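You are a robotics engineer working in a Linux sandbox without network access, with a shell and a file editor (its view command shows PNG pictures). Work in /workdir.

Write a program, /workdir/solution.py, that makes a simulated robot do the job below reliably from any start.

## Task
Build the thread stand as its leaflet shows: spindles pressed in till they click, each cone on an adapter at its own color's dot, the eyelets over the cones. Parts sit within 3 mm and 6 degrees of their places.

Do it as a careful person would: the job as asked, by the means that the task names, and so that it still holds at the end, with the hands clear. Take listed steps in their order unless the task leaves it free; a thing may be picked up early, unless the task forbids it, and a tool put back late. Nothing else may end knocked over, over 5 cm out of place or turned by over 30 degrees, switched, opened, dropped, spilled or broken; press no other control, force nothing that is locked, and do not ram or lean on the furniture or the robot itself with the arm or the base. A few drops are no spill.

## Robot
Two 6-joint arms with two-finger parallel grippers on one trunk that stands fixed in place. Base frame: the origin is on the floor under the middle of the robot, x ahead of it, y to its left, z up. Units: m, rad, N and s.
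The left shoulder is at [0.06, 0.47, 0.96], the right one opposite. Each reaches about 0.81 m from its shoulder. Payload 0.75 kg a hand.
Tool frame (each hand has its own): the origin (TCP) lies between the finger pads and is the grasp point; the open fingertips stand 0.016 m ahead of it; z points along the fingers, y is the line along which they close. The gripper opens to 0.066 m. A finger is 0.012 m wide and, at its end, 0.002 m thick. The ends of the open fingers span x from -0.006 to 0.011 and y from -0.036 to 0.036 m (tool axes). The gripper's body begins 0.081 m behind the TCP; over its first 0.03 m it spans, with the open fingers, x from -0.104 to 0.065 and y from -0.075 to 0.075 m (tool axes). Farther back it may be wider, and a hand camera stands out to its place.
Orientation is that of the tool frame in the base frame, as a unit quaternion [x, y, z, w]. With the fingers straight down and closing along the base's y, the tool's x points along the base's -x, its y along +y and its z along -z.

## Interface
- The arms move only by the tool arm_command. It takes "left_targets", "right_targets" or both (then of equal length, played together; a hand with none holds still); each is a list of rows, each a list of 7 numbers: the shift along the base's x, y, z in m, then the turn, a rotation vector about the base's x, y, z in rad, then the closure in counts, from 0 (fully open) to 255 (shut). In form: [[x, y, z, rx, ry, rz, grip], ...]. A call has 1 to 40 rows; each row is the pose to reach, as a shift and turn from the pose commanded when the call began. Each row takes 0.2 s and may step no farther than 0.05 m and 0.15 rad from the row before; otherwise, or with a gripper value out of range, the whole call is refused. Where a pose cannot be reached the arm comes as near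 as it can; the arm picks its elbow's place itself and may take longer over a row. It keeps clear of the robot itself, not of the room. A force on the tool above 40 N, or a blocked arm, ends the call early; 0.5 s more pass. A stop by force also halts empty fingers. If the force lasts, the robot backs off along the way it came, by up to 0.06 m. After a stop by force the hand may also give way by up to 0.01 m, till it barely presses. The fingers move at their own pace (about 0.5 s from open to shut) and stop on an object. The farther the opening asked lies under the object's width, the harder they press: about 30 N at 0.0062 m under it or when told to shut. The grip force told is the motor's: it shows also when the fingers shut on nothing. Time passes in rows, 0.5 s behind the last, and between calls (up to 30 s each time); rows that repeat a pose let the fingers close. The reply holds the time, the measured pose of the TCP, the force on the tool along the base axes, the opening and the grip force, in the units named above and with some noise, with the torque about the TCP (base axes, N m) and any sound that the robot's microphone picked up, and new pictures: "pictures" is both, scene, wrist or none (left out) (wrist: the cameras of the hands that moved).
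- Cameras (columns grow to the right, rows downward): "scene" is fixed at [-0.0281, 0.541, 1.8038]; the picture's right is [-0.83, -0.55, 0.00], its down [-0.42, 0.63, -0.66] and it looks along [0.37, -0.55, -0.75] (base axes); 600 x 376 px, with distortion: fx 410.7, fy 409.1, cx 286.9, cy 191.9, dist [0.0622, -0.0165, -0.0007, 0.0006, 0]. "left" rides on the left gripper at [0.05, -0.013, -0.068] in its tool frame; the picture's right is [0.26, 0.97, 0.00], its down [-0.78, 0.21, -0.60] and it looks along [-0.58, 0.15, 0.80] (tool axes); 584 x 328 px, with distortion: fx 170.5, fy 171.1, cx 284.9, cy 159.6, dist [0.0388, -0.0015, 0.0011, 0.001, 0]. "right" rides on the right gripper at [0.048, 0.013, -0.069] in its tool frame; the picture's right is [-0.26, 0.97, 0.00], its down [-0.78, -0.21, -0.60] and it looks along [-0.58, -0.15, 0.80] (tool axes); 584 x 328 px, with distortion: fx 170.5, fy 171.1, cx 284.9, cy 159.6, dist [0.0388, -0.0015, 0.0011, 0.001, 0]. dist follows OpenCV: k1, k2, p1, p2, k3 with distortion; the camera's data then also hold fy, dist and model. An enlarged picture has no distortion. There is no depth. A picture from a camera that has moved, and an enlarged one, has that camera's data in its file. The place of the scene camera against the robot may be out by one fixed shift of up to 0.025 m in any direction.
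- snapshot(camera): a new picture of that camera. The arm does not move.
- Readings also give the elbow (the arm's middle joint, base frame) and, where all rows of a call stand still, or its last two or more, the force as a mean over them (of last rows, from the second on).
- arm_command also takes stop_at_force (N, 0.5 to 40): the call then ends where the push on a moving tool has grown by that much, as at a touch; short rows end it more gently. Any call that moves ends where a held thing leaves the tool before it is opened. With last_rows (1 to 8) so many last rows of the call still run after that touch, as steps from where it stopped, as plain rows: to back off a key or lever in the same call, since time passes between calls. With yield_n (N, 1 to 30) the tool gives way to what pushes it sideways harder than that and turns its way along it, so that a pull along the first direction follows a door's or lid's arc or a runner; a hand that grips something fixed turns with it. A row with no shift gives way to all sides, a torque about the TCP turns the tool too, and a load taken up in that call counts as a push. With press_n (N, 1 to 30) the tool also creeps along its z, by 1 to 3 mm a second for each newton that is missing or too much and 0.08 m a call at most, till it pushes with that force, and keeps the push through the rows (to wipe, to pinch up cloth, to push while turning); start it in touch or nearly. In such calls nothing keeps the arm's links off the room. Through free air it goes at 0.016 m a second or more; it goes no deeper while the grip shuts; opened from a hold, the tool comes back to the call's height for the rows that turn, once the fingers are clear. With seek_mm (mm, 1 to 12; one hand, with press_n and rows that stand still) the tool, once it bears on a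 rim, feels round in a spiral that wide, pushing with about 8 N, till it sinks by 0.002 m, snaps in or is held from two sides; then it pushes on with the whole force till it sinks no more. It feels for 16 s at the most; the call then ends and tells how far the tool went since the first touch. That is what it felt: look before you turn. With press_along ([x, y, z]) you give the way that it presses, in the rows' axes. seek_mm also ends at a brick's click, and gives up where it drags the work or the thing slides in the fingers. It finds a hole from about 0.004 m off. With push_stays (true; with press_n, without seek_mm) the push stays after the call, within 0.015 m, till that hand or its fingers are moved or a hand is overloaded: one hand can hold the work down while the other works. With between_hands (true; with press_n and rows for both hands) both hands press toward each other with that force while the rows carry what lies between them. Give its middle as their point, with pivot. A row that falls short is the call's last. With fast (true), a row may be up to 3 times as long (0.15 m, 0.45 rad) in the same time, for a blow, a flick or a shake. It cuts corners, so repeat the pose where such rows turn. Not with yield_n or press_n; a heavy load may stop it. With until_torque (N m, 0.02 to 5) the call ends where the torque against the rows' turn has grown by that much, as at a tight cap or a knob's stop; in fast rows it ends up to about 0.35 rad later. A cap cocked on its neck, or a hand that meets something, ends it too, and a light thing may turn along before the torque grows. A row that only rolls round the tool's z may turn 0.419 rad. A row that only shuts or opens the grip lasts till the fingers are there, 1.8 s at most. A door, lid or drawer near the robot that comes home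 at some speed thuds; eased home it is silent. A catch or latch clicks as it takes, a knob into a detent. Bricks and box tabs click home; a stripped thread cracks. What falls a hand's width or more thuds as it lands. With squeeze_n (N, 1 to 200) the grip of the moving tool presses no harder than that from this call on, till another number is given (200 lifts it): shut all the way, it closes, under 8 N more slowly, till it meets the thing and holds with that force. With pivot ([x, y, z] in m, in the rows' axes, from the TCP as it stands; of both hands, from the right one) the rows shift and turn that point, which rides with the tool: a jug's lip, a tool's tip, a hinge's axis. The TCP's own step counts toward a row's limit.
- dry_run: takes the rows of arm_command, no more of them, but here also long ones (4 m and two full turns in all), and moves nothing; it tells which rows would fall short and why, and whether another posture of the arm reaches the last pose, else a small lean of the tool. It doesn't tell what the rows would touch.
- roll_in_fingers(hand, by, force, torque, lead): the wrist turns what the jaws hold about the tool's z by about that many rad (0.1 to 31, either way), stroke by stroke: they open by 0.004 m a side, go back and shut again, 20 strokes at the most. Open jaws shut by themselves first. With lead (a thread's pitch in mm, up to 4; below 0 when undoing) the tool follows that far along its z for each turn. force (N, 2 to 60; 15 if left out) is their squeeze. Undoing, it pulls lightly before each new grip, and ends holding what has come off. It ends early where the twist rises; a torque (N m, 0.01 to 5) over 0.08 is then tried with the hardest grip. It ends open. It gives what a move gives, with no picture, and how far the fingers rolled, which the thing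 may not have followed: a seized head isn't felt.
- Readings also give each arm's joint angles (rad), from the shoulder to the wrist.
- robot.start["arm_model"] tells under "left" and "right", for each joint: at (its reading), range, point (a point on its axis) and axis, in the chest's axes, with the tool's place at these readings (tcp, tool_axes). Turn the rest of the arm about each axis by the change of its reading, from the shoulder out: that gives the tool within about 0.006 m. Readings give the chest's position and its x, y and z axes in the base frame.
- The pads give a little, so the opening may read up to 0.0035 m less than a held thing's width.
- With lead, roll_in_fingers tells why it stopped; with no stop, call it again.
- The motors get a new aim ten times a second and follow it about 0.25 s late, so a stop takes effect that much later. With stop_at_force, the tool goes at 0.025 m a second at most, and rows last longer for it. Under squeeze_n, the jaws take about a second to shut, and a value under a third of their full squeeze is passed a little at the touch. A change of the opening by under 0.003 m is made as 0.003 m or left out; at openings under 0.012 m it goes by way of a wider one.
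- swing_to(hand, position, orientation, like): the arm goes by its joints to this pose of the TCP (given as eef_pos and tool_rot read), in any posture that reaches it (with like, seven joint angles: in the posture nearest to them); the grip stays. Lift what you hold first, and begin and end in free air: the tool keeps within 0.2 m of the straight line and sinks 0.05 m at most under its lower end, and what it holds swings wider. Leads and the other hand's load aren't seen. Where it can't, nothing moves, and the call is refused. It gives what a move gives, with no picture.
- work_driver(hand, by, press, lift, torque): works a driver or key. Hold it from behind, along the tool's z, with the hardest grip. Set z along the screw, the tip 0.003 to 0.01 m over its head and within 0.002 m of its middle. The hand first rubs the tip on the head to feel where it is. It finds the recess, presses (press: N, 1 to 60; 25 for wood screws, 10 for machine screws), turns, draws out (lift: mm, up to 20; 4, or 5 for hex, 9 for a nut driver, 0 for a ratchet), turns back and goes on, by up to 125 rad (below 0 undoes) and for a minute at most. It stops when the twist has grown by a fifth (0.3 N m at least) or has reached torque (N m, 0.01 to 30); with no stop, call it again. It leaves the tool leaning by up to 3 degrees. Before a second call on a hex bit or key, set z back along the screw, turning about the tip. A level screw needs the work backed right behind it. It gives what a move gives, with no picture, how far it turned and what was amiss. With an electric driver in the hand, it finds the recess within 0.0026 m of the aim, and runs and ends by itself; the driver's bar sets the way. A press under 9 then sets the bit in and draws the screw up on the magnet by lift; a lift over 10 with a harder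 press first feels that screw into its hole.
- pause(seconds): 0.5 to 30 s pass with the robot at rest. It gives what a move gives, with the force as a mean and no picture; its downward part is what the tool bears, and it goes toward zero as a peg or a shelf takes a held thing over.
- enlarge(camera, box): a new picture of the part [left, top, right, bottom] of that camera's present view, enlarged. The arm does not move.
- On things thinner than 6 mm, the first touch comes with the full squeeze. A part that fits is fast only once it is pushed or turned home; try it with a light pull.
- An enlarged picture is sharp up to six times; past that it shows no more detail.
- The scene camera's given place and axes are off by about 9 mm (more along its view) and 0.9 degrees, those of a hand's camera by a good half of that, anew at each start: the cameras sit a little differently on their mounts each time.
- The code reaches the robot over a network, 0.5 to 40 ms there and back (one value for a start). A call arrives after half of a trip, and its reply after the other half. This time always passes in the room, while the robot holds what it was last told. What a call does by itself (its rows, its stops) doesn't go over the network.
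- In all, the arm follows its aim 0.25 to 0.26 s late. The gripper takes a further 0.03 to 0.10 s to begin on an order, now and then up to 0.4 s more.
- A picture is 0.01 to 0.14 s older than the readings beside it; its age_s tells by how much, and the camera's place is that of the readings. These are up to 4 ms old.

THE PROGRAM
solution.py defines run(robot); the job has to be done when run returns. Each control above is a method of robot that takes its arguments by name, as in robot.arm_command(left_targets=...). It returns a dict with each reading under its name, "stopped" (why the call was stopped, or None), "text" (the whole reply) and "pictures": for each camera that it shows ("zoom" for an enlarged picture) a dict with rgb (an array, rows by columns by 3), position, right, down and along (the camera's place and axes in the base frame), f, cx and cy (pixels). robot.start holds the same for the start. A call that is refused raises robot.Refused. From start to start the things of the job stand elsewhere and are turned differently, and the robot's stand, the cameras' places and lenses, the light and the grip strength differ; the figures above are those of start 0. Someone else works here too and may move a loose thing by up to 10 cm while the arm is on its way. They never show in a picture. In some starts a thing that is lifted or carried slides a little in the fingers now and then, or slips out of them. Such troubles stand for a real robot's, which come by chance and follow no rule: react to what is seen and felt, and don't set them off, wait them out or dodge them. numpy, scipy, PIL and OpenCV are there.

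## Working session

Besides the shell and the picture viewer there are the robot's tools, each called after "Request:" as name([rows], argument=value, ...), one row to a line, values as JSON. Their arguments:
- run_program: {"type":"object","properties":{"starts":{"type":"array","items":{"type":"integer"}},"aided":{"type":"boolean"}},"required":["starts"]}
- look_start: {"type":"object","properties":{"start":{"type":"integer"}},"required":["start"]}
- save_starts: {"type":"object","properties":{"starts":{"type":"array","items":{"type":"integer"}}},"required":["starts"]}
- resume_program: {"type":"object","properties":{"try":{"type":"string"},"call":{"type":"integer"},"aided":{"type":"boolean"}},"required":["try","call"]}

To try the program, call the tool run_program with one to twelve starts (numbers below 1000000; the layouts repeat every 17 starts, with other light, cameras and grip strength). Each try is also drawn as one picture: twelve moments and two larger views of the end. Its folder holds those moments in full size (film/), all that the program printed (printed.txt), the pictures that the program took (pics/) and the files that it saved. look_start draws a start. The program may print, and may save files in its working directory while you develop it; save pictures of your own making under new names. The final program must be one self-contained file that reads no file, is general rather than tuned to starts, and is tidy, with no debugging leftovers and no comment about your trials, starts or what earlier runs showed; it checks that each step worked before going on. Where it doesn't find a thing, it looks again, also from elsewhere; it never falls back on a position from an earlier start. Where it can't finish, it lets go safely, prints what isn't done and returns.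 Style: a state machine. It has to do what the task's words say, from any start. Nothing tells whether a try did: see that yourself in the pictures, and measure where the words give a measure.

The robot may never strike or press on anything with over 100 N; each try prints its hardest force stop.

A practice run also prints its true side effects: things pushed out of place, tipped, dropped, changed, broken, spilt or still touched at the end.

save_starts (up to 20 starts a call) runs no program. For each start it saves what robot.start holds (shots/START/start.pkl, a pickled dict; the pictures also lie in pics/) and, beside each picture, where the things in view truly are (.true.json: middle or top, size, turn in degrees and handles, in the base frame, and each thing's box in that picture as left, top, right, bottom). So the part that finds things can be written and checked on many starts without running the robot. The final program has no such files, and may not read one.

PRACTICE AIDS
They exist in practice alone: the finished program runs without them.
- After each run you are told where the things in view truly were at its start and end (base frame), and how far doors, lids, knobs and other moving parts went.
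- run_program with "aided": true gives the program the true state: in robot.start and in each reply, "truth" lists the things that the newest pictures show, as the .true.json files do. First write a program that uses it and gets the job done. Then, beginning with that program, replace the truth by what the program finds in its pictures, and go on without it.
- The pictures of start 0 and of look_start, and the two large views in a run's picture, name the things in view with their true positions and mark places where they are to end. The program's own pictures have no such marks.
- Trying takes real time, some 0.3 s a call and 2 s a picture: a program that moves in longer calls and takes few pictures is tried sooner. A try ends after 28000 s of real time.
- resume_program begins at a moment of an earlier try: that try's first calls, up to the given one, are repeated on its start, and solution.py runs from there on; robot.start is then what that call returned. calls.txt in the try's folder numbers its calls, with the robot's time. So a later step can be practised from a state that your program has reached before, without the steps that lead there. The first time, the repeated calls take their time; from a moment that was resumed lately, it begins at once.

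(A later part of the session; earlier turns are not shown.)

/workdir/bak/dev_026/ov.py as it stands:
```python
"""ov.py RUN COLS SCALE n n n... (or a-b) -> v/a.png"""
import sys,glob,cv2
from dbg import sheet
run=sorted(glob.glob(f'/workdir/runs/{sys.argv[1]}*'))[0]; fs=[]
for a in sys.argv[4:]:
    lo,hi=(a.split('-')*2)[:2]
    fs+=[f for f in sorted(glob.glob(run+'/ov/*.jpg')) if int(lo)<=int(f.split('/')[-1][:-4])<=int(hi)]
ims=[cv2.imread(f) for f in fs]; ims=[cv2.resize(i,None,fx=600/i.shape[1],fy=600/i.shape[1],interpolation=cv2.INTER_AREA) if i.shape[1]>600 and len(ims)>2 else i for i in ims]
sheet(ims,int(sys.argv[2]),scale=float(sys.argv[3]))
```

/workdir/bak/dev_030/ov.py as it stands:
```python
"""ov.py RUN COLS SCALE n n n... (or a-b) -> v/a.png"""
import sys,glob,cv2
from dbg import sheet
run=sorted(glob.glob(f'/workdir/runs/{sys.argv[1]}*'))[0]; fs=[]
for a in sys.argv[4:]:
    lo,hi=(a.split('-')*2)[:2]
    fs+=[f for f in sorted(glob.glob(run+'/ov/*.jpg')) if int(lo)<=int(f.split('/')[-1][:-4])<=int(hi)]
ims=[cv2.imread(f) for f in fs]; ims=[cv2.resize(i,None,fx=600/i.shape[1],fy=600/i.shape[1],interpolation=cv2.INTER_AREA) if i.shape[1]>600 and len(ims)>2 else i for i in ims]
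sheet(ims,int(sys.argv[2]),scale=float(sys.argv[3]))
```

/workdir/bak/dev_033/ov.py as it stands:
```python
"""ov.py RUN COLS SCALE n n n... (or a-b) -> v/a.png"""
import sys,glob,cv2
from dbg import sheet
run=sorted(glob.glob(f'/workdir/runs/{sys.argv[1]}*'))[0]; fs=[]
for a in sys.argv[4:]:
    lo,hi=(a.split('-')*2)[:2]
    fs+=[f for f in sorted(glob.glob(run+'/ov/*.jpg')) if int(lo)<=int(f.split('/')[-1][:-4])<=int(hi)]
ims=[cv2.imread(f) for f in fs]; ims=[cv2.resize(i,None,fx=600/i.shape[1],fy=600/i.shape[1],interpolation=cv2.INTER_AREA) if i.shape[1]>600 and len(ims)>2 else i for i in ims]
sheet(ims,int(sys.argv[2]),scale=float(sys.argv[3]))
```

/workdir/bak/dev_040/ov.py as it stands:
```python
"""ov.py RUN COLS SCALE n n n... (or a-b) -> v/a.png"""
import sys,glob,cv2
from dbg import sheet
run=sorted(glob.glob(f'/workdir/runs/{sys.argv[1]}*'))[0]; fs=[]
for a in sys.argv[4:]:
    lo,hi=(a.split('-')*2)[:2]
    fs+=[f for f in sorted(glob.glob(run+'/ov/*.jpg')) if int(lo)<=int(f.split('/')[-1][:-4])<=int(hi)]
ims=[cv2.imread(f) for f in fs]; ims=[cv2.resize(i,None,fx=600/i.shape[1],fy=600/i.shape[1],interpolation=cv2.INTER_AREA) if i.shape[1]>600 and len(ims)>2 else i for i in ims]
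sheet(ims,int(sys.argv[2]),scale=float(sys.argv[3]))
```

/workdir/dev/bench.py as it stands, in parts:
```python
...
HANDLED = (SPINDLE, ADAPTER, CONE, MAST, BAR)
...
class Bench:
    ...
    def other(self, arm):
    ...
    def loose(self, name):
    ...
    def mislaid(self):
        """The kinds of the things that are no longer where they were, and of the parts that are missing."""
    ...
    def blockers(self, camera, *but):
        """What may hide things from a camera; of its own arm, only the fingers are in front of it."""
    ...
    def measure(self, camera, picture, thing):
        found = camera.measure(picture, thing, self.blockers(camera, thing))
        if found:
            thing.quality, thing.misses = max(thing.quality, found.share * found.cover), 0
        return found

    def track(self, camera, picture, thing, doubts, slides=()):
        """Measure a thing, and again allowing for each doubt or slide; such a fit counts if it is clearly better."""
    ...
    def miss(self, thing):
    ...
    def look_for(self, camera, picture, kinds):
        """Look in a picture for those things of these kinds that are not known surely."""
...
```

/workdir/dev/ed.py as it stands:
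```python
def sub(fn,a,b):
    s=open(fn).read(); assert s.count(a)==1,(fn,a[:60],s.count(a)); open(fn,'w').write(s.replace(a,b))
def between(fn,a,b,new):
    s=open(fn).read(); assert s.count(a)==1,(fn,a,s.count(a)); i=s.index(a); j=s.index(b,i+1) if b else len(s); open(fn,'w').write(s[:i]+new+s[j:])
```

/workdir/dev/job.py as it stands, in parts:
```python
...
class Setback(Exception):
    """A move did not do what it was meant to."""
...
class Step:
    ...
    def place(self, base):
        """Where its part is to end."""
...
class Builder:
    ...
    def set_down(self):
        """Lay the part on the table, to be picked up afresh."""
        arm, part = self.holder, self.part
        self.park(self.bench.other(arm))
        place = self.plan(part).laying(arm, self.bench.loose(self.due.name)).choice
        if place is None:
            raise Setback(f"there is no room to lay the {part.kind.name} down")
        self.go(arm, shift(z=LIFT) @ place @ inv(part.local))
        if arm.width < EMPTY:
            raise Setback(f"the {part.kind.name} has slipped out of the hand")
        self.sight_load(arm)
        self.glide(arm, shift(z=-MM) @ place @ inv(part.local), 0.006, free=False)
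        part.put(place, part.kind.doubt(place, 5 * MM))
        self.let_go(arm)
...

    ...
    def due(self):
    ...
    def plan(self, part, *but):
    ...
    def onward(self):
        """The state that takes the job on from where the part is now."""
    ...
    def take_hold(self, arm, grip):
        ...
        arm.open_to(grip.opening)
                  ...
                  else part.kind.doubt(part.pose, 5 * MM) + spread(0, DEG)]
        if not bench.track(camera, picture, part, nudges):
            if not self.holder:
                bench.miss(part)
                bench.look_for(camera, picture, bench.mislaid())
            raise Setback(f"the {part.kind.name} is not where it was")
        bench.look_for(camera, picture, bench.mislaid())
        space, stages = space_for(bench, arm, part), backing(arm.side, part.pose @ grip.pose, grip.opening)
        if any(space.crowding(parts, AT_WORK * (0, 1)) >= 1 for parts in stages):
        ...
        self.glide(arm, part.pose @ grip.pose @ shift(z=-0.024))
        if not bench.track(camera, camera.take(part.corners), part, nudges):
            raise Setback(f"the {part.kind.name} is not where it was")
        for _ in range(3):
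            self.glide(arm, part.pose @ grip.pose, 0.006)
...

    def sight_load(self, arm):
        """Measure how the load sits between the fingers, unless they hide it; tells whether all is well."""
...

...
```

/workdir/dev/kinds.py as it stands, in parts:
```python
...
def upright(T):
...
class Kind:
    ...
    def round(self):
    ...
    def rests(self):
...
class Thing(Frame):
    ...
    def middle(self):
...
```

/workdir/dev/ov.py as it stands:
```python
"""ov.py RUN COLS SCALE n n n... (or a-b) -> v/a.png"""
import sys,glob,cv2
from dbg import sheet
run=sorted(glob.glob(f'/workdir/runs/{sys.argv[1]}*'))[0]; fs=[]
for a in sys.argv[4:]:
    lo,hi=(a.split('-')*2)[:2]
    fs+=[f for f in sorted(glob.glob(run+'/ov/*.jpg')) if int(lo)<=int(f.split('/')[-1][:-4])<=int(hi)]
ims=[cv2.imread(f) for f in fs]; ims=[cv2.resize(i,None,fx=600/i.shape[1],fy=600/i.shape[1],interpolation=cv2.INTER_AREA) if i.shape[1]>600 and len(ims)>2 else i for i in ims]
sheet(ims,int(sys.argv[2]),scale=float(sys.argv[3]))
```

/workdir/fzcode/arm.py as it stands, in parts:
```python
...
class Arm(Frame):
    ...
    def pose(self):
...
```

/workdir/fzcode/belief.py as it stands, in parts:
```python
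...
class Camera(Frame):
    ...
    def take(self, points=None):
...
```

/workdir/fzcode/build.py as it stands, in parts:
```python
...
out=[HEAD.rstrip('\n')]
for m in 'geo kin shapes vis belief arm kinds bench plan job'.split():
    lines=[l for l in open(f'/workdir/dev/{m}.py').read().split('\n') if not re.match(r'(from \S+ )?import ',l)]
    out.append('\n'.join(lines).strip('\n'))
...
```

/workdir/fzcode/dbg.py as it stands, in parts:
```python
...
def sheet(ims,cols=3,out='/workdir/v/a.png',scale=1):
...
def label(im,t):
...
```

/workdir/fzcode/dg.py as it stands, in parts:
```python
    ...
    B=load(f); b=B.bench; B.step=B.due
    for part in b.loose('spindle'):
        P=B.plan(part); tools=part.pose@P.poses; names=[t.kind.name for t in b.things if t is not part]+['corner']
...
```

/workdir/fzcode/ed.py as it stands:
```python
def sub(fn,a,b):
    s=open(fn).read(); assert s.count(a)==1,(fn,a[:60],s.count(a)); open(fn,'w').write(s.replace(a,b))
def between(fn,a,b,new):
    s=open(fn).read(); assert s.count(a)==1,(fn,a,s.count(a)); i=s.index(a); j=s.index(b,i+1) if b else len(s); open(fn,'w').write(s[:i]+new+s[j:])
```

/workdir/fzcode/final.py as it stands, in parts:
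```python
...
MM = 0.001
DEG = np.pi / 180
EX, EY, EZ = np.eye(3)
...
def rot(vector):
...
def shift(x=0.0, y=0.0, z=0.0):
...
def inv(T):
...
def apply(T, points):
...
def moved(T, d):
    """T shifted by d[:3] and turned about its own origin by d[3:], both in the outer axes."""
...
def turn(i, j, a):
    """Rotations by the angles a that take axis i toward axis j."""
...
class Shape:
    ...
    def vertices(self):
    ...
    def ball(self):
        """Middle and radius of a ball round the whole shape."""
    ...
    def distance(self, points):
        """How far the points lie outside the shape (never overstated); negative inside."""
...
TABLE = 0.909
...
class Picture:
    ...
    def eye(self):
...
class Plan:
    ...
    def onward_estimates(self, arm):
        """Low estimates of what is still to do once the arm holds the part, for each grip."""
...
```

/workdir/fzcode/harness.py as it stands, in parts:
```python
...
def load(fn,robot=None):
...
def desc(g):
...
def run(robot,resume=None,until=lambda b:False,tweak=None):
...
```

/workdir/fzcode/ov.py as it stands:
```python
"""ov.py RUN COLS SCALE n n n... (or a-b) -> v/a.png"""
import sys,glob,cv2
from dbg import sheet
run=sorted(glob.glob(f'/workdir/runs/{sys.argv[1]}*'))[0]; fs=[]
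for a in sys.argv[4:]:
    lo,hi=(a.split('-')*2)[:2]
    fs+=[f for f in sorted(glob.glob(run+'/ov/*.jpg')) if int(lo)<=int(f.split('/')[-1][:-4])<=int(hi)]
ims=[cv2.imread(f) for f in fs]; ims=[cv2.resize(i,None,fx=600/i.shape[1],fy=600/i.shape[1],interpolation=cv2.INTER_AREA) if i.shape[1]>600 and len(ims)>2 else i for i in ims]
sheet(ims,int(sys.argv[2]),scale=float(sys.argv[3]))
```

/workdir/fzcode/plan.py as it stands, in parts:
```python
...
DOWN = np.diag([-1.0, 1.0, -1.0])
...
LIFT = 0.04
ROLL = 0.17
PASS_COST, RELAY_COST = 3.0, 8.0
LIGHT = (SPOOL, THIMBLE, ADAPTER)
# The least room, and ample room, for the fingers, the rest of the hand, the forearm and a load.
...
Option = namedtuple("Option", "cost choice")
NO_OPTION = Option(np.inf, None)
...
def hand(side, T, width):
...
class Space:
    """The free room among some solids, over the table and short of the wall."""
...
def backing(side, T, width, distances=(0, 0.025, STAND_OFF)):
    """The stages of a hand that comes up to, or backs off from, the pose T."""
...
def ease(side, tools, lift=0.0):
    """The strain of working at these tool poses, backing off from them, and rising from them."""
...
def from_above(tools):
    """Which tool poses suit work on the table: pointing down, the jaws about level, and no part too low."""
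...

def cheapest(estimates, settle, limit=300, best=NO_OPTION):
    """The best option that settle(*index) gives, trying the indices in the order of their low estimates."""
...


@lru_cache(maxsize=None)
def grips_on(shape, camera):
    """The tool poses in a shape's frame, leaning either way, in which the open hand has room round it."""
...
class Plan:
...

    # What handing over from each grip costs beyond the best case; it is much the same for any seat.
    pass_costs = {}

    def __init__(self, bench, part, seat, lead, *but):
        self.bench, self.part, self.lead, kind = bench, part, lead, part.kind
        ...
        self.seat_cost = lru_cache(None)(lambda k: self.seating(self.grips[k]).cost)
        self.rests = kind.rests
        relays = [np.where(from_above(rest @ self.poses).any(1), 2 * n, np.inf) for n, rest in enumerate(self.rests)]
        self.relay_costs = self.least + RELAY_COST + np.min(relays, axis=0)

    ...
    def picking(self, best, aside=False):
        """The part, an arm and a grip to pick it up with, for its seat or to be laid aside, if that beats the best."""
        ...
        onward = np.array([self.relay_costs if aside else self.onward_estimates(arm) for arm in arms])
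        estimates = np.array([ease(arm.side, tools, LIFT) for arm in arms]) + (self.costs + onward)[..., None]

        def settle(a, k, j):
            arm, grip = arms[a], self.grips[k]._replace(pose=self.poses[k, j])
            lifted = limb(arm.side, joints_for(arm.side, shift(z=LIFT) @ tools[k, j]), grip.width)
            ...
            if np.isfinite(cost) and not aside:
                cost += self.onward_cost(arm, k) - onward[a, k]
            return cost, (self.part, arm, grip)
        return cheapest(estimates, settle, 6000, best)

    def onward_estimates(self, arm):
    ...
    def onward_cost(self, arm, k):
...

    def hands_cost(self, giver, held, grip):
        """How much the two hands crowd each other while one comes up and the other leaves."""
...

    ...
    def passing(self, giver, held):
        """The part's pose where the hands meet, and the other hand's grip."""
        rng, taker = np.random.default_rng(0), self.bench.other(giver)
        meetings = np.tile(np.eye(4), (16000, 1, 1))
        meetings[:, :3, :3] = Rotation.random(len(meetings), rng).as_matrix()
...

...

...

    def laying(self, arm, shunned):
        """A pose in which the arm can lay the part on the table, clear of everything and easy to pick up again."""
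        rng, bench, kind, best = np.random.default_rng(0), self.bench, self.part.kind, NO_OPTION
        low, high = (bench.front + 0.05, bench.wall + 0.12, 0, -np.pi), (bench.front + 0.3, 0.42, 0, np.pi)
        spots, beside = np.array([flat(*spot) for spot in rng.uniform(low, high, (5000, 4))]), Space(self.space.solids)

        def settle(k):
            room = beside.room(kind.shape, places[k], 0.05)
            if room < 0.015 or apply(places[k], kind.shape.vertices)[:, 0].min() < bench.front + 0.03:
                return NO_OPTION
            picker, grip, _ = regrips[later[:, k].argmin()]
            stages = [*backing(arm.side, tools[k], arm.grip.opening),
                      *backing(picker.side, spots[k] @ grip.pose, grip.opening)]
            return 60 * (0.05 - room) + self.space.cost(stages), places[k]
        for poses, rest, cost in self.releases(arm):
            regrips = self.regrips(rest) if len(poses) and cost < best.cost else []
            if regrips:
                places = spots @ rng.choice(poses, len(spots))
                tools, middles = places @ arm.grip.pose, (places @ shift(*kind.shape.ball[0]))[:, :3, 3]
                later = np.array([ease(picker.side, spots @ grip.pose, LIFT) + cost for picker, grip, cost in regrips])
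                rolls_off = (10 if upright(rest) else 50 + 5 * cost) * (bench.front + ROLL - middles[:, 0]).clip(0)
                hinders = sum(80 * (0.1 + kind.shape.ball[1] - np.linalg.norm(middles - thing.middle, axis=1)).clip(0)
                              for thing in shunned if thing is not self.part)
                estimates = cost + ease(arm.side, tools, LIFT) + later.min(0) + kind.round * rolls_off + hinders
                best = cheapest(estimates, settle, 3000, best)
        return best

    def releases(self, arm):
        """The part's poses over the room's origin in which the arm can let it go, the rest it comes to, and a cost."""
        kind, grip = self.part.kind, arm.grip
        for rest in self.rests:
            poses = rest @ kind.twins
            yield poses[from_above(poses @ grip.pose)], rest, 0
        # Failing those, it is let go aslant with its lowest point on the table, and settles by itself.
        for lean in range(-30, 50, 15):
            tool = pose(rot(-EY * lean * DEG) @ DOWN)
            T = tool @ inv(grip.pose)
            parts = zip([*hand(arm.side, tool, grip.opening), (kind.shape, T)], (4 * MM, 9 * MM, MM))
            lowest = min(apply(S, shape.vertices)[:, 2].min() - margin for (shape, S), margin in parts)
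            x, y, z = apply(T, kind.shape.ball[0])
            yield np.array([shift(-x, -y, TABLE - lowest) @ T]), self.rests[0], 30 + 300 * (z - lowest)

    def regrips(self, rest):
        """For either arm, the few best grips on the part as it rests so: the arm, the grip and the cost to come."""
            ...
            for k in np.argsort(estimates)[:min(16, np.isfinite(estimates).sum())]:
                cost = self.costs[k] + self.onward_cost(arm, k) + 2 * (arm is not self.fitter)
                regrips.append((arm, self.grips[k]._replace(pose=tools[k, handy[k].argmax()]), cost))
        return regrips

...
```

```bash
cd /workdir/dev; cat > /tmp/e3.py <<'EOF'
import sys; sys.path.insert(0,'/workdir/dev')
from ed import *
between('plan.py', '''    def laying(self, arm, shunned):''', '''    def releases(self, arm):''', '''    def laying(self, arm, shunned):
        """A pose in which the arm can lay the part on the table, clear of everything and easy to pick up again."""
        kind, best, beside = self.part.kind, NO_OPTION, Space(self.space.solids)

        def settle(k):
            room = beside.room(kind.shape, places[k], rooms[k])
            if room < GAP:
                return NO_OPTION
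            picker, grip, _ = regrips[later[:, k].argmin()]
            stages = [*backing(arm.side, tools[k], arm.grip.opening),
                      *backing(picker.side, spots[k] @ grip.pose, grip.opening)]
            return 60 * (rooms[k] - room) + self.space.cost(stages), places[k]
        for poses, rest, cost in self.releases(arm):
            regrips = self.regrips(rest) if len(poses) and cost < best.cost else []
            if regrips:
                spots, places, rooms = self.free_places(arm, poses)
                tools, middles = places @ arm.grip.pose, (places @ shift(*kind.shape.ball[0]))[:, :3, 3]
                later = np.array([ease(picker.side, spots @ grip.pose, LIFT) + cost for picker, grip, cost in regrips])
                brinks = (self.bench.front + ROLL - middles[:, 0]).clip(0)
                risks = kind.round * (10 if upright(rest) else 50 + 5 * cost) * brinks + 60 * (AMPLE_GAP - rooms)
                hinders = sum(80 * (0.1 + kind.shape.ball[1] - np.linalg.norm(middles - thing.middle, axis=1)).clip(0)
                              for thing in shunned if thing is not self.part)
                estimates = cost + ease(arm.side, tools, LIFT) + later.min(0) + risks + hinders
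                best = cheapest(estimates, settle, 3000, best)
        return best

    def free_places(self, arm, poses):
        """Random spots on the table, the part's pose at each, and at most how much room it has there."""
        bench, shape, spots = self.bench, self.part.kind.shape, np.tile(np.eye(4), (100000, 1, 1))
        low, high = (bench.front + 0.04, bench.wall + 0.12), (bench.front + 0.3, 0.42)
        spots[:, :3, :3] = turn(0, 1, self.rng.uniform(-np.pi, np.pi, len(spots)))
        spots[:, :2, 3] = self.rng.uniform(low, high, (len(spots), 2))
        places = spots @ self.rng.choice(poses, len(spots))
        reached = np.isfinite(ease(arm.side, places @ arm.grip.pose, LIFT))
        spots, places = spots[reached], places[reached]
        ends = shape.vertices[np.r_[shape.vertices.argmin(0), shape.vertices.argmax(0)]]
        ends = ends @ places[:, :3, :3].transpose(0, 2, 1) + places[:, None, :3, 3]
        rooms = np.min([other.distance(apply(inv(T), ends)) for other, T in self.space.solids], axis=(0, 2))
        free = (rooms > GAP) & (ends[..., 0].min(1) > bench.front + 0.03)
        return spots[free], places[free], np.minimum(rooms[free], AMPLE_GAP)

''')
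sub('plan.py', '''ROLL = 0.17
''', '''ROLL = 0.17
GAP, AMPLE_GAP = 0.015, 0.05
''')
sub('plan.py', '''    pass_costs = {}
''', '''    pass_costs = {}
    rng = np.random.default_rng(0)
''')
sub('plan.py', '''        rng, taker = np.random.default_rng(0), self.bench.other(giver)
''', '''        rng, taker = self.rng, self.bench.other(giver)
''')
sub('plan.py', '''                cost = self.costs[k] + self.onward_cost(arm, k) + 2 * (arm is not self.fitter)
''', '''                onward = self.onward_cost(arm, k)
                in_vain = onward > self.least + RELAY_COST - 0.01
                cost = self.costs[k] + onward + (arm is not self.fitter) * (40 if in_vain else 2)
''')
EOF
python /tmp/e3.py; cat > /tmp/d1.py <<'EOF'
import sys; sys.path.insert(0,'/workdir/dev')
from harness import *
for f in ['041_start409/st/0364_SET_DOWN','041_start409/st/0379_SET_DOWN']*2+[f[14:-4] for f in sorted(glob.glob('/workdir/runs/03[89]*/st/*SET_DOWN*'))][:8]:
    B=load(f'/workdir/runs/{f}.pkl'); b=B.bench; arm=B.holder; P=B.plan(B.part); t0=time.process_time()
    o=P.laying(arm,b.loose(B.due.name)); print(f,B.part.kind.name,arm.side,round(o.cost,1),o.choice is not None and o.choice[:3,3],f'{time.process_time()-t0:.0f}s',resource.getrusage(0).ru_maxrss//1024)
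EOF
python /tmp/d1.py; cd ../bak/dev_040; sed 's#/workdir/dev#/workdir/bak/dev_040#' /tmp/d1.py > /tmp/d1o.py; python /tmp/d1o.py
```

```text
041_start409/st/0364_SET_DOWN adapter left 3.6 [ 0.4  -0.09  0.91] 7s 191
041_start409/st/0379_SET_DOWN adapter left 38.6 [ 0.43 -0.11  0.92] 22s 208
041_start409/st/0364_SET_DOWN adapter left 3.9 [ 0.4  -0.09  0.91] 3s 208
041_start409/st/0379_SET_DOWN adapter left 38.5 [ 0.42 -0.12  0.92] 21s 215
038_start340/st/0722_SET_DOWN mast right 39.6 [ 0.39 -0.12  0.92] 41s 237
038_start341/st/0365_SET_DOWN adapter left 4.3 [ 0.41 -0.09  0.91] 3s 237
038_start341/st/0380_SET_DOWN adapter left 38.5 [ 0.43 -0.11  0.92] 21s 237
038_start341/st/0395_SET_DOWN adapter left 38.6 [ 0.43 -0.12  0.92] 21s 237
038_start341/st/0410_SET_DOWN adapter left 38.6 [ 0.43 -0.12  0.92] 21s 237
038_start341/st/0425_SET_DOWN adapter left 38.5 [ 0.42 -0.12  0.92] 20s 237
038_start341/st/0440_SET_DOWN adapter left 38.5 [ 0.43 -0.1   0.92] 20s 237
038_start341/st/0455_SET_DOWN adapter left 38.5 [ 0.43 -0.11  0.92] 20s 248
041_start409/st/0364_SET_DOWN adapter left 12.6 [0.52 0.34 0.91] 6s 104
041_start409/st/0379_SET_DOWN adapter left 12.6 [0.53 0.33 0.91] 2s 104
041_start409/st/0364_SET_DOWN adapter left 12.6 [0.52 0.34 0.91] 2s 104
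041_start409/st/0379_SET_DOWN adapter left 12.6 [0.53 0.33 0.91] 2s 106
038_start340/st/0722_SET_DOWN mast right 39.6 [ 0.39 -0.15  0.92] 5s 111
038_start341/st/0365_SET_DOWN adapter left 12.6 [0.52 0.34 0.91] 3s 112
038_start341/st/0380_SET_DOWN adapter left 12.5 [0.53 0.33 0.91] 2s 115
038_start341/st/0395_SET_DOWN adapter left 12.5 [0.53 0.33 0.91] 2s 117
038_start341/st/0410_SET_DOWN adapter left 12.5 [0.53 0.33 0.91] 2s 120
038_start341/st/0425_SET_DOWN adapter left 12.5 [0.53 0.33 0.91] 3s 123
038_start341/st/0440_SET_DOWN adapter left 12.5 [0.53 0.33 0.91] 2s 126
038_start341/st/0455_SET_DOWN adapter left 12.5 [0.53 0.33 0.91] 2s 128
```

```bash
cd /workdir/dev; cat > /tmp/e4.py <<'EOF'
import sys; sys.path.insert(0,'/workdir/dev')
from ed import *
sub('plan.py','''    def laying(self, arm, shunned):
        """A pose in which the arm can lay the part on the table, clear of everything and easy to pick up again."""
        kind, best, beside = self.part.kind, NO_OPTION, Space(self.space.solids)
''','''    def laying(self, arm, held, shunned=(), best=NO_OPTION):
        """A pose in which the arm can lay the part on the table, clear of everything and easy to pick up again."""
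        kind, beside = self.part.kind, Space(self.space.solids)
''')
sub('plan.py','''            stages = [*backing(arm.side, tools[k], arm.grip.opening),
                      *backing(picker.side, spots[k] @ grip.pose, grip.opening)]''','''            stages = [*backing(arm.side, tools[k], held.opening),
                      *backing(picker.side, spots[k] @ grip.pose, grip.opening)]''')
sub('plan.py','in self.releases(arm):','in self.releases(arm, held):')
sub('plan.py','self.free_places(arm, poses)','self.free_places(arm, held, poses)')
sub('plan.py','tools, middles = places @ arm.grip.pose,','tools, middles = places @ held.pose,')
sub('plan.py','def free_places(self, arm, poses):','def free_places(self, arm, held, poses):')
sub('plan.py','places @ arm.grip.pose, LIFT','places @ held.pose, LIFT')
sub('plan.py','(100000, 1, 1)','(60000, 1, 1)')
between('plan.py','''    def releases(self, arm):''','''    def regrips(self, rest):''','''    def releases(self, arm, held):
        """The part's poses over the room's origin in which the arm can let it go, the rest it comes to, and a cost."""
        kind = self.part.kind
        for rest in self.rests:
            poses = rest @ kind.twins
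            yield poses[from_above(poses @ held.pose)], rest, 0
        # Failing those, it is let go aslant with its lowest point on the table, and settles by itself.
        for lean in range(-30, 50, 15):
            tool = pose(rot(-EY * lean * DEG) @ DOWN)
            T = tool @ inv(held.pose)
            parts = zip([*hand(arm.side, tool, held.opening), (kind.shape, T)], (4 * MM, 9 * MM, MM))
            lowest = min(apply(S, shape.vertices)[:, 2].min() - margin for (shape, S), margin in parts)
            x, y, z = apply(T, kind.shape.ball[0])
            yield np.array([shift(-x, -y, TABLE - lowest) @ T]), self.rests[0], ASLANT_COST + 300 * (z - lowest)

''')
sub('plan.py','PASS_COST, RELAY_COST = 3.0, 8.0','PASS_COST, RELAY_COST, ASLANT_COST = 3.0, 8.0, 30.0')
sub('plan.py','''                onward = self.onward_cost(arm, k)
                in_vain = onward > self.least + RELAY_COST - 0.01
                cost = self.costs[k] + onward + (arm is not self.fitter) * (40 if in_vain else 2)
''','''                detour = ASLANT_COST if self.must_cross(arm, k) else 2 * (arm is not self.fitter)
                cost = self.costs[k] + self.onward_cost(arm, k) + detour
''')
sub('plan.py','''    def hands_cost(self, giver, held, grip):''','''    def must_cross(self, arm, k):
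        """Whether the arm can get the part from that grip to the fitting hand only by way of the table."""
        return arm is not self.fitter and self.onward_cost(arm, k) > self.least + RELAY_COST - 0.01

    def hands_cost(self, giver, held, grip):''')
sub('plan.py','''                cost += self.onward_cost(arm, k) - onward[a, k]
''','''                cost += self.onward_cost(arm, k) - onward[a, k] + (crossing(arm, k) if self.must_cross(arm, k) else 0)
''')
sub('plan.py','''+ (self.costs + onward)[..., None]

''','''+ (self.costs + onward)[..., None]
        crossing = lru_cache(None)(lambda arm, k: self.laying(arm, self.grips[k], best=Option(ASLANT_COST, None)).cost)

''')
sub('job.py','laying(arm, self.bench.loose(self.due.name))','laying(arm, arm.grip, self.bench.loose(self.due.name))')
EOF
python /tmp/e4.py; cat paper.py | grep -n laying; cat > /tmp/d1.py <<'EOF'
import sys; sys.path.insert(0,'/workdir/dev')
from harness import *
for f in ['041_start409/st/0327_PICK','041_start409/st/0353_PICK','041_start409/st/0370_PICK']:
    B=load(f'/workdir/runs/{f}.pkl'); b=B.bench; t0=time.process_time()
    part=b.loose('adapter')[0]; P=B.plan(part); o=P.picking(NO_OPTION); _,arm,g=o.choice
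    print(f,round(o.cost,1),arm.side,desc(g),f'{time.process_time()-t0:.0f}s',end=' ')
    o=P.laying(arm,g); print(round(o.cost,1),o.choice is not None and o.choice[:3,3],f'{time.process_time()-t0:.0f}s',resource.getrusage(0).ru_maxrss//1024)
EOF
python /tmp/d1.py
```

```text
28:timed(Plan,'laying','LAY'); timed(Plan,'picking','pick'); timed(Plan,'passing','pass'); timed(job,'route','route')
041_start409/st/0327_PICK 13.6 left h20 w22/36 l-45 c1.4 41s 3.0 [ 0.42 -0.11  0.91] 42s 157
041_start409/st/0353_PICK 14.0 left h19 w22/36 l30 c1.3 28s 4.8 [ 0.41 -0.05  0.91] 29s 157
041_start409/st/0370_PICK 13.0 left h18 w22/36 l45 c1.4 77s 2.7 [ 0.42 -0.11  0.91] 79s 164
```

```bash
cd /workdir/dev; cat > /tmp/e5.py <<'EOF'
import sys; sys.path.insert(0,'/workdir/dev')
from ed import *
sub('plan.py','''        crossing = lru_cache(None)(lambda arm, k: self.laying(arm, self.grips[k], best=Option(ASLANT_COST, None)).cost)
''','')
sub('plan.py','''                cost += self.onward_cost(arm, k) - onward[a, k] + (crossing(arm, k) if self.must_cross(arm, k) else 0)
''','''                cost += self.onward_cost(arm, k) - onward[a, k] + self.crossing_cost(arm, k)
''')
sub('plan.py','''    def hands_cost(self, giver, held, grip):''','''    def crossing_cost(self, arm, k):
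        """How much harder than usual it is to get the part across the table from that grip, if it has to."""
        if not self.must_cross(arm, k):
            return 0.0
        if k not in self.crossings:
            self.crossings[k] = self.laying(arm, self.grips[k], best=Option(ASLANT_COST, None)).cost
        return max(self.crossings[k] - self.least - RELAY_COST / 2, 0)

    def hands_cost(self, giver, held, grip):''')
sub('plan.py','''        self.rests = kind.rests
''','''        self.rests, self.crossings = kind.rests, {}
''')
EOF
python /tmp/e5.py; python /tmp/d1.py; sed "s/b.loose('spindle')/b.loose('adapter')/" dg.py > /tmp/dg2.py; PYTHONPATH=. python /tmp/dg2.py ../runs/041_start409/st/0327_PICK.pkl;  python topv.py ../runs/041_start409/st/0327_PICK.pkl
```

```text
041_start409/st/0327_PICK 10.7 left h20 w22/36 l-45 c1.4 40s 3.0 [ 0.44 -0.1   0.91] 41s 157
041_start409/st/0353_PICK 10.2 left h19 w22/36 l30 c1.3 27s 5.0 [ 0.4  -0.05  0.91] 29s 157
041_start409/st/0370_PICK 10.0 left h19 w22/36 l30 c1.3 80s 5.0 [ 0.4  -0.07  0.91] 81s 164Traceback (most recent call last):
  File "/tmp/dg2.py", line 1, in <module>
    from harness import *
  File "/workdir/dev/harness.py", line 4, in <module>
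    import job,shapes,kinds,belief,arm as armmod,bench as benchmod,plan
  File "/workdir/dev/job.py", line 1, in <module>
    from plan import *
  File "/workdir/dev/plan.py", line 1, in <module>
    from bench import *
  File "/workdir/dev/bench.py", line 1, in <module>
    from arm import *
  File "/workdir/dev/arm.py", line 1, in <module>
    from belief import *
  File "/workdir/dev/belief.py", line 1, in <module>
    from vis import *
  File "/workdir/dev/vis.py", line 1, in <module>
    from shapes import *
  File "/workdir/dev/shapes.py", line 1, in <module>
    from geo import *
  File "/workdir/dev/geo.py", line 2, in <module>
    import cv2
ModuleNotFoundError: No module named 'cv2'
```

```bash
cd /workdir/dev; (echo "import sys; sys.path.insert(0,'/workdir/dev')"; cat /tmp/dg2.py) > /tmp/dg3.py; python /tmp/dg3.py ../runs/041_start409/st/0327_PICK.pkl; cat > /tmp/d3.py <<'EOF'
import sys; sys.path.insert(0,'/workdir/dev')
from harness import *
import cProfile,pstats
B=load('/workdir/runs/041_start409/st/0370_PICK.pkl'); b=B.bench
part=b.loose('adapter')[0]; P=B.plan(part)
cProfile.run('o=P.picking(NO_OPTION)','/tmp/pr'); pstats.Stats('/tmp/pr').sort_stats('cumtime').print_stats(14)
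for k,v in P.crossings.items(): print(desc(P.grips[k]),round(v,1),end='; ')
EOF
python /tmp/d3.py | cut -c1-900
```

```text
../runs/041_start409/st/0327_PICK.pkl [0.53 0.01 0.92] [-0.  0.  1.] front 0.348
   left 248 ['h12 w24/34 l-30 c3.7 roll0 e0.8 on4 0.0 ', 'h14 w22/36 l-30 c0.7 roll0 e3.1 on4 0.0 ', 'h15 w22/36 l-45 c0.7 roll-0 e0.4 on4 0.0 ', 'h15 w22/36 l45 c0.9 roll-0 e0.1 on4 0.0 ']
   right 132 ['h25 w22/32 l-45 c3.5 roll0 e0.4 on1 -0.4 spindle/P0', 'h25 w22/32 l45 c3.6 roll-0 e0.0 on1 -2.4 mast/P0', 'h23 w22/30 l-45 c2.7 roll0 e0.4 on1 -3.4 spindle/P0', 'h23 w22/30 l45 c2.9 roll-0 e0.0 on1 -3.4 spindle/P0']
Sat Jan  2 06:01:03 2027    /tmp/pr

         26662900 function calls (26662691 primitive calls) in 104.649 seconds

   Ordered by: cumulative time
   List reduced from 201 to 14 due to restriction <14>

   ncalls  tottime  percall  cumtime  percall filename:lineno(function)
        1    0.000    0.000  104.649  104.649 {built-in method builtins.exec}
        1    0.000    0.000  104.649  104.649 <string>:1(<module>)
        1    0.000    0.000  104.649  104.649 /workdir/dev/plan.py:213(picking)
    207/1    0.183    0.001  104.632  104.632 /workdir/dev/plan.py:127(cheapest)
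     2623    0.036    0.000  104.606    0.040 /workdir/dev/plan.py:219(settle)
      890    0.004    0.000   88.533    0.099 /workdir/dev/plan.py:244(crossing_cost)
       60    0.635    0.011   88.527    1.475 /workdir/dev/plan.py:300(laying)
       65    1.408    0.022   51.043    0.785 /workdir/dev/plan.py:326(free_places)
   110686   17.763    0.000   45.774    0.000 /workdir/dev/shapes.py:104(distance)
  1568277   36.086    0.000   36.086    0.000 {method 'reduce' of 'numpy.ufunc' objects}
   458181    0.206    0.000   27.665    0.000 {method 'max' of 'numpy.ndarray' objects}
     2278    1.686    0.001   24.243    0.011 /workdir/dev/plan.py:108(ease)
    90519    1.069    0.000   22.685    0.000 /workdir/dev/plan.py:56(room)


h14 w22/36 l-15 c0.7 30.0; h14 w22/36 l0 c0.7 30.0; h14 w22/36 l15 c0.8 30.0; h14 w22/36 l-30 c0.7 5.1; h15 w22/36 l-45 c0.7 4.2; h14 w22/36 l30 c0.8 6.3; h19 w22/36 l0 c1.1 30.0; h15 w22/36 l45 c0.9 3.9; h19 w22/36 l-15 c1.1 30.0; h19 w22/36 l15 c1.2 30.0; h18 w22/36 l-45 c1.1 3.3; h19 w22/36 l30 c1.3 3.5; h19 w22/36 l0 c1.3 30.0; h19 w22/36 l-30 c1.2 3.9; h19 w22/36 l15 c1.4 30.0; h19 w22/36 l-15 c1.4 30.0; h19 w22/36 l30 c1.4 4.5; h20 w22/36 l-45 c1.4 3.2; h19 w22/36 l-30 c1.5 4.5; h18 w22/36 l45 c1.4 2.7; h20 w22/36 l45 c1.5 2.7; h24 w22/36 l0 c1.7 30.0; h24 w22/36 l-15 c1.8 30.0; h24 w22/36 l15 c1.8 30.0; h24 w22/36 l30 c1.9 5.3; h23 w22/36 l-45 c1.8 3.1; h24 w22/36 l-30 c1.9 4.1; h23 w22/36 l45 c2.0 2.8; h19 w22/30 l0 c2.2 30.0; h18 w22/30 l-45 c2.1 3.3; h19 w22/30 l-15 c2.2 30.0; h19 w22/30 l15 c2.3 30.0; h19 w22/30 l-30 c2.3 3.8; h19 w22/30 l30 c2.4 4.2; h24 w22/30 l0 c2.6 30.0; 
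```

```bash
cd /workdir/dev; cat > /tmp/e6.py <<'EOF'
import sys; sys.path.insert(0,'/workdir/dev')
from ed import *
between('plan.py','def cheapest(','@lru_cache(maxsize=None)\ndef grips_on','''def cheapest(estimates, settle, limit=300, best=NO_OPTION, surcharge=lambda *index: 0):
    """The best option that settle(*index) gives, trying the indices in the order of their low estimates."""
    for k in np.argsort(estimates, axis=None, kind="stable")[:limit]:
        index = np.unravel_index(k, estimates.shape)
        if not estimates[index] < best.cost - 0.15:
            break
        extra, choice = settle(*index)
        if estimates[index] + extra < best.cost:  # The surcharge is slow to work out.
            best = min(best, Option(estimates[index] + extra + surcharge(*index), choice), key=lambda o: o.cost)
    return best


''')
sub('plan.py',' + self.crossing_cost(arm, k)\n','\n')
sub('plan.py','''        return cheapest(estimates, settle, 6000, best)
''','''        return cheapest(estimates, settle, 6000, best, lambda a, k, j: 0 if aside else self.crossing_cost(arms[a], k))
''')
EOF
python /tmp/e6.py; python /tmp/d1.py; python ov.py 041_start408 3 0.7 497 498 501 502 511 520 529 530 556 557 565 583 2>&1 | tail -3; sed -n 1314,1470p ../runs/041_start408/log.txt | grep "bar\|==\|!!"
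```

```text
041_start409/st/0327_PICK 10.7 left h20 w22/36 l-45 c1.4 17s 3.0 [ 0.41 -0.1   0.91] 18s 157
041_start409/st/0353_PICK 10.2 left h19 w22/36 l30 c1.3 7s 4.7 [ 0.41 -0.08  0.91] 9s 157
041_start409/st/0370_PICK 10.1 left h19 w22/36 l-30 c1.2 26s 3.6 [ 0.4  -0.09  0.91] 27s 164
   #496 right bar sh0.87 cov0.88 sup270 d[ 0.8  0.8  0.4 -0.8  0.5  0.1]
   #498 right bar FAILED
   #498 right bar FAILED
!! pick: the bar is not where it was
== call 498 RECOVER bar done 13 wall 1104 cpu 164
== call 499 PICK bar done 13 wall 1105 cpu 164
   #502 right bar FAILED
   #502 right bar FAILED
!! pick: the bar is not where it was
== call 502 RECOVER bar done 13 wall 1108 cpu 165
== call 502 SURVEY bar done 13 wall 1108 cpu 165
   #510 scene bar sh0.52 cov0.53 sup135 d[ 29.9  10.6 -13.5   0.2  -1.7  -1.1]
   #513 left new bar sh0.45 cov0.55 sup95 d[-0.2  0.   0.5  2.1 -0.5 -0.8]
   #520 right bar sh0.59 cov0.51 sup181 d[-2.7 -2.3 -0.1  0.1 -0.2  0. ]
   #522 right bar sh0.76 cov0.68 sup127 d[-0.9  1.  -0.4 -0.1 -0.  -0.1]
   #522 right new bar sh0.57 cov0.60 sup111 d[-0.  0. -0. -0.  0. -0.]
   #522 right new bar sh0.67 cov0.67 sup103 d[-0.2  0.   0.7 -1.8 -0.1  0.1]
== call 525 PICK bar done 13 wall 1154 cpu 174
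   #528 right bar sh0.47 cov0.47 sup147 d[ 0.8 -0.6  0.6 -0.1  0.1  0.2]
   #528 right bar sh0.47 cov0.47 sup147 d[ 0.8 -0.6  0.7 -0.4  0.3  0.2]
   #530 right bar FAILED
   #530 right bar FAILED
!! pick: the bar is not where it was
== call 530 RECOVER bar done 13 wall 1160 cpu 175
== call 530 SURVEY bar done 13 wall 1160 cpu 175
   #538 scene bar sh0.51 cov0.53 sup133 d[-0.1  0.2 -0.2 -0.1  0.1 -0.1]
   #547 right bar sh0.57 cov0.67 sup130 d[-2.6  0.4 -0.5 -0.2 -0.2 -0.1]
== call 552 PICK bar done 13 wall 1202 cpu 185
   #555 right bar sh0.46 cov0.47 sup147 d[ 1.  -1.6  0.8 -0.2  0.2  0.1]
   #555 right bar sh0.46 cov0.47 sup146 d[ 1.  -1.5  0.8 -0.4  0.3  0.1]
   #557 right bar FAILED
   #557 right bar FAILED
!! pick: the bar is not where it was
== call 557 RECOVER bar done 13 wall 1209 cpu 186
== call 558 SURVEY bar done 13 wall 1210 cpu 186
```

```bash
cd /workdir/dev; ls ../runs/041_start408/ov | tr '\n' ' ' | tail -c 400; python ov.py 041_start408 3 0.7 496 498 502 520 522 528 530 555 583
```

```text
471.jpg 472.jpg 474.jpg 475.jpg 477.jpg 478.jpg 480.jpg 481.jpg 486.jpg 487.jpg 491.jpg 492.jpg 496.jpg 498.jpg 502.jpg 510.jpg 513.jpg 515.jpg 520.jpg 522.jpg 524.jpg 528.jpg 530.jpg 538.jpg 541.jpg 543.jpg 547.jpg 549.jpg 551.jpg 555.jpg 557.jpg 566.jpg 569.jpg 571.jpg 575.jpg 577.jpg 579.jpg 583.jpg 585.jpg 589.jpg 591.jpg 593.jpg 594.jpg 596.jpg 598.jpg 600.jpg 602.jpg 605.jpg 608.jpg 611.jpg 
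```

View /workdir/v/a.png

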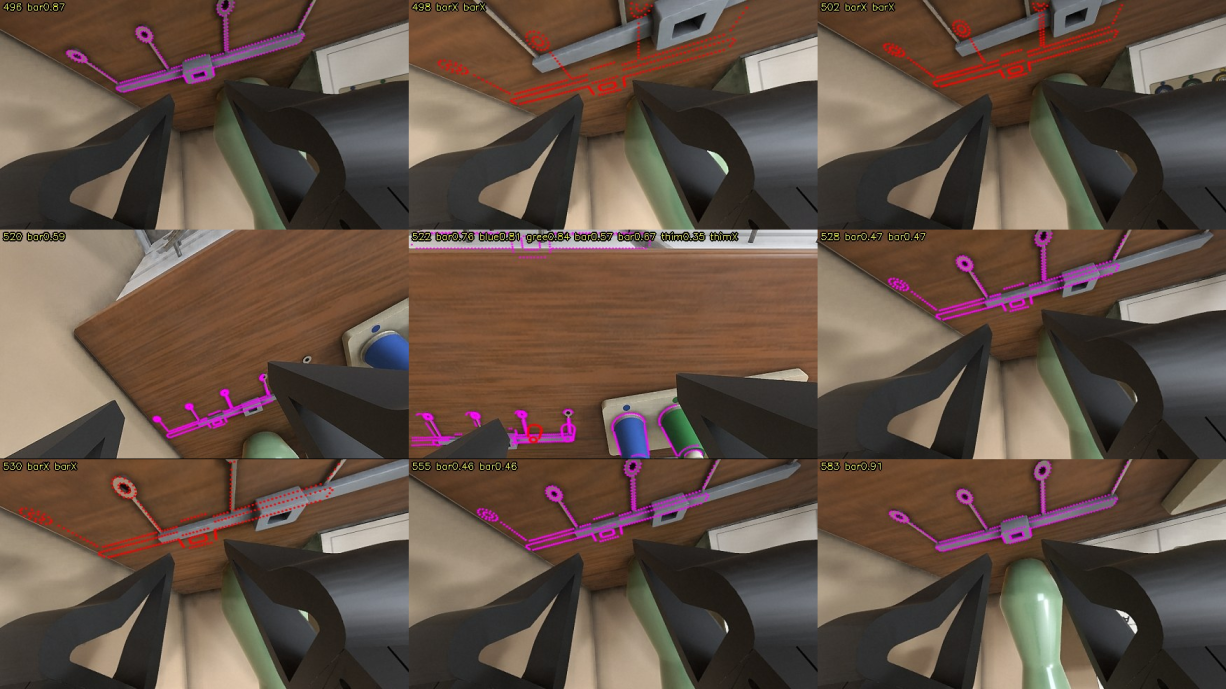

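```bash
cd /workdir/dev; cat > /tmp/e7.py <<'EOF'
import sys; sys.path.insert(0,'/workdir/dev')
from ed import *
sub('bench.py','''        found = camera.measure(picture, thing, self.blockers(camera, thing))
        if found:
''','''        """Measure a thing; a poor fit doesn't bring back a loose part that was missed, as it may have been moved."""
        found = camera.measure(picture, thing, self.blockers(camera, thing))
        strayed = thing.misses and not thing.parent and thing.kind.shape in HANDLED
        if found and not (strayed and found.share < 0.62):
''')
sub('job.py','''        if not bench.track(camera, picture, part, nudges):
            if not self.holder:
                bench.miss(part)
                bench.look_for(camera, picture, bench.mislaid())
            raise Setback(f"the {part.kind.name} is not where it was")
        bench.look_for(camera, picture, bench.mislaid())
''','''        self.find_again(camera, picture, nudges)
''')
sub('job.py','''        if not bench.track(camera, camera.take(part.corners), part, nudges):
            raise Setback(f"the {part.kind.name} is not where it was")
''','''        self.find_again(camera, camera.take(part.corners), nudges)
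''')
sub('job.py','''    def sight_load(self, arm):''','''    def find_again(self, camera, picture, doubts):
        """Measure the part that is about to be gripped, and look for whatever has gone from its place."""
        bench, part = self.bench, self.part
        found = bench.track(camera, picture, part, doubts)
        if not (found or self.holder):
            bench.miss(part)
        bench.look_for(camera, picture, bench.mislaid())
        if not found:
            raise Setback(f"the {part.kind.name} is not where it was")

    def sight_load(self, arm):''')
EOF
python /tmp/e7.py; cd ..; python - <<'EOF'
import re
for r in ('404','408','403','407','401'):
    L=[l.split() for l in open(f'/workdir/runs/040_start{r}/calls.txt') if l[0].isdigit()]
    s=''.join({'arm_command':'a','snapshot':'s','enlarge':'e'}[l[3]] for l in L)
    print(r,[ (m.start()+1, s[:m.start()].count('s')+s[:m.start()].count('e')+1, L[m.start()][1]) for m in re.finditer('seeeeee',s)])
EOF
ls runs/040_start404/pics | sed -n 1,12p
```

```text
404 [(7, 5, '7.3'), (348, 143, '628.3')]
408 [(7, 5, '9.4'), (496, 209, '761.1')]
403 [(7, 5, '11.7'), (414, 176, '671.9')]
407 [(7, 5, '9.9'), (378, 152, '637.9')]
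401 [(7, 5, '6.1'), (342, 142, '543.8'), (367, 155, '586.6')]
000_left.json
000_left.png
000_right.json
000_right.png
000_scene.json
000_scene.png
001_left.json
001_left.png
002_zoom.json
002_zoom.png
004_right.json
004_right.png
```

```bash
cd /workdir/dev; grep -n "PICK red cone" -A1 ../runs/041_start404/log.txt; grep -n "PICK bar" -A1 ../runs/041_start408/log.txt | head -2;  cat > /tmp/d4.py <<'EOF'
import sys; sys.path.insert(0,'/workdir/dev')
from harness import *
from dg import worst
for f,name in ((sys.argv[1],sys.argv[2]),):
    B=load(sorted(glob.glob('/workdir/runs/'+f))[-1]); b=B.bench; B.step=B.due
    print('wall',b.wall,[(t.kind.name,t.middle.round(3).tolist(),round(t.quality,2),t.misses) for t in b.things if not t.parent])
    for part in b.loose(name):
        P=B.plan(part); tools=part.pose@P.poses; names=[t.kind.name for t in b.things if t is not part]+['corner']
        o=P.picking(NO_OPTION); print(o.cost)
        for arm in b.arms[1:]:
            e=ease(arm.side,tools,LIFT); low=np.array([(tools[...,2,:3]@s.vertices.T).min(-1)+tools[...,2,3]-TABLE for s,_ in hand('right',tools,.025)])
            ok=np.isfinite(e)&(low[0]>-.002)&(low[1]>0); on=P.onward_estimates(arm); out=[]
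            for k,j in np.argwhere(ok):
                g=P.grips[k]; c=P.space.cost(backing(arm.side,tools[k,j],g.opening))
                out.append((c+e[k,j]+g.cost,f'{desc(g)} e{e[k,j]:.1f} on{on[k]:.0f} {c:.1f}'))
            print('  ',arm.side,ok.sum(),sum(np.isfinite(c) for c,_ in out),[s for _,s in sorted(out)[:6]])
EOF
n=$(grep "PICK red cone" ../runs/041_start404/log.txt | head -1 | awk '{printf "%04d",$3}'); python /tmp/d4.py "041_start404/st/${n}_PICK*" "red cone";  python /tmp/d4.py "041_start408/st/0492_PICK*" bar
```

```text
1061:== call 363 PICK red cone done 8 wall 857 cpu 153
1062-      GRIP right h56 w34/48 l45 c0.4 at [ 0.48 -0.62  0.95] tilt 0
1313:== call 492 PICK bar done 13 wall 1091 cpu 162
1314-      GRIP right h19 w32/42 l30 c3.5 at [ 0.59 -0.57  0.92] tilt 0
wall -0.6755226054149766 [('base', [0.499, -0.235, 0.93], np.float64(0.92), 0), ('rack', [0.393, 0.073, 0.923], np.float64(0.84), 0), ('leaflet', [0.742, -0.127, 1.042], np.float64(0.91), 0), ('vase', [0.699, -0.526, 1.009], np.float64(0.52), 0), ('dish', [0.66, 0.229, 0.93], np.float64(0.88), 0), ('yellow cone', [0.501, -0.44, 0.95], np.float64(0.76), 0), ('green cone', [0.416, -0.422, 0.95], np.float64(0.78), 0), ('blue cone', [0.425, -0.547, 0.95], np.float64(0.91), 0), ('spool', [0.499, 0.043, 0.93], np.float64(0.65), 0), ('bar', [0.594, -0.521, 0.916], np.float64(0.79), 0), ('mast', [0.395, -0.045, 0.994], np.float64(0.86), 0), ('thimble', [0.585, -0.017, 0.92], np.float64(0.35), 0), ('red cone', [0.484, -0.62, 0.95], np.float64(0.62), 0)]
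1.171709137743144
   right 1254 199 ['h56 w34/48 l45 c0.4 e0.2 on0 0.0', 'h56 w34/48 l45 c0.4 e0.3 on0 0.0', 'h55 w34/48 l-15 c0.7 e0.1 on1 0.1', 'h56 w34/48 l45 c0.4 e0.2 on0 0.2', 'h56 w34/48 l-45 c0.9 e0.2 on1 0.0', 'h59 w34/48 l45 c0.8 e0.2 on0 0.0']
wall -0.6894336010725812 [('base', [0.54, -0.231, 0.93], np.float64(0.98), 0), ('rack', [0.443, 0.102, 0.923], np.float64(0.86), 0), ('leaflet', [0.746, -0.234, 1.041], np.float64(0.91), 0), ('vase', [0.699, -0.526, 1.009], np.float64(0.61), 0), ('dish', [0.658, 0.228, 0.93], np.float64(0.69), 0), ('spool', [0.53, 0.058, 0.93], np.float64(0.62), 0), ('bar', [0.594, -0.57, 0.917], np.float64(0.76), 0), ('thimble', [0.589, -0.02, 0.92], np.float64(0.36), 0)]
5.038115039580402
   right 18 4 ['h19 w32/42 l30 c3.5 e0.0 on0 1.2', 'h18 w32/42 l45 c4.1 e0.5 on0 0.0', 'h18 w32/42 l-45 c3.3 e1.0 on1 0.5', 'h19 w32/42 l-30 c3.3 e5.3 on1 0.0', 'h12 w20/28 l-45 c1.9 e0.5 on12 inf', 'h12 w20/28 l45 c2.2 e0.5 oninf inf']
```

```bash
cd /workdir; python - <<'EOF'
import sys; sys.path.insert(0,'/workdir/dev')
from harness import *
def pics(r): return sorted((f for f in glob.glob(f'/workdir/runs/{r}/pics/*.png') if '/000_' not in f),key=lambda f:int(f.split('/')[-1].split('_')[0]))
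ims=[]
for r,ks in (('040_start404',(4,142,152,153)),('040_start408',(4,208,218,219))):
    P=pics(r)
    for k in ks: ims.append(label(cv2.resize(cv2.imread(P[k]),(480,280)),r[-3:]+' '+P[k].split('/')[-1]))
sheet(ims,4)
EOF
```

```text
(no output)
```

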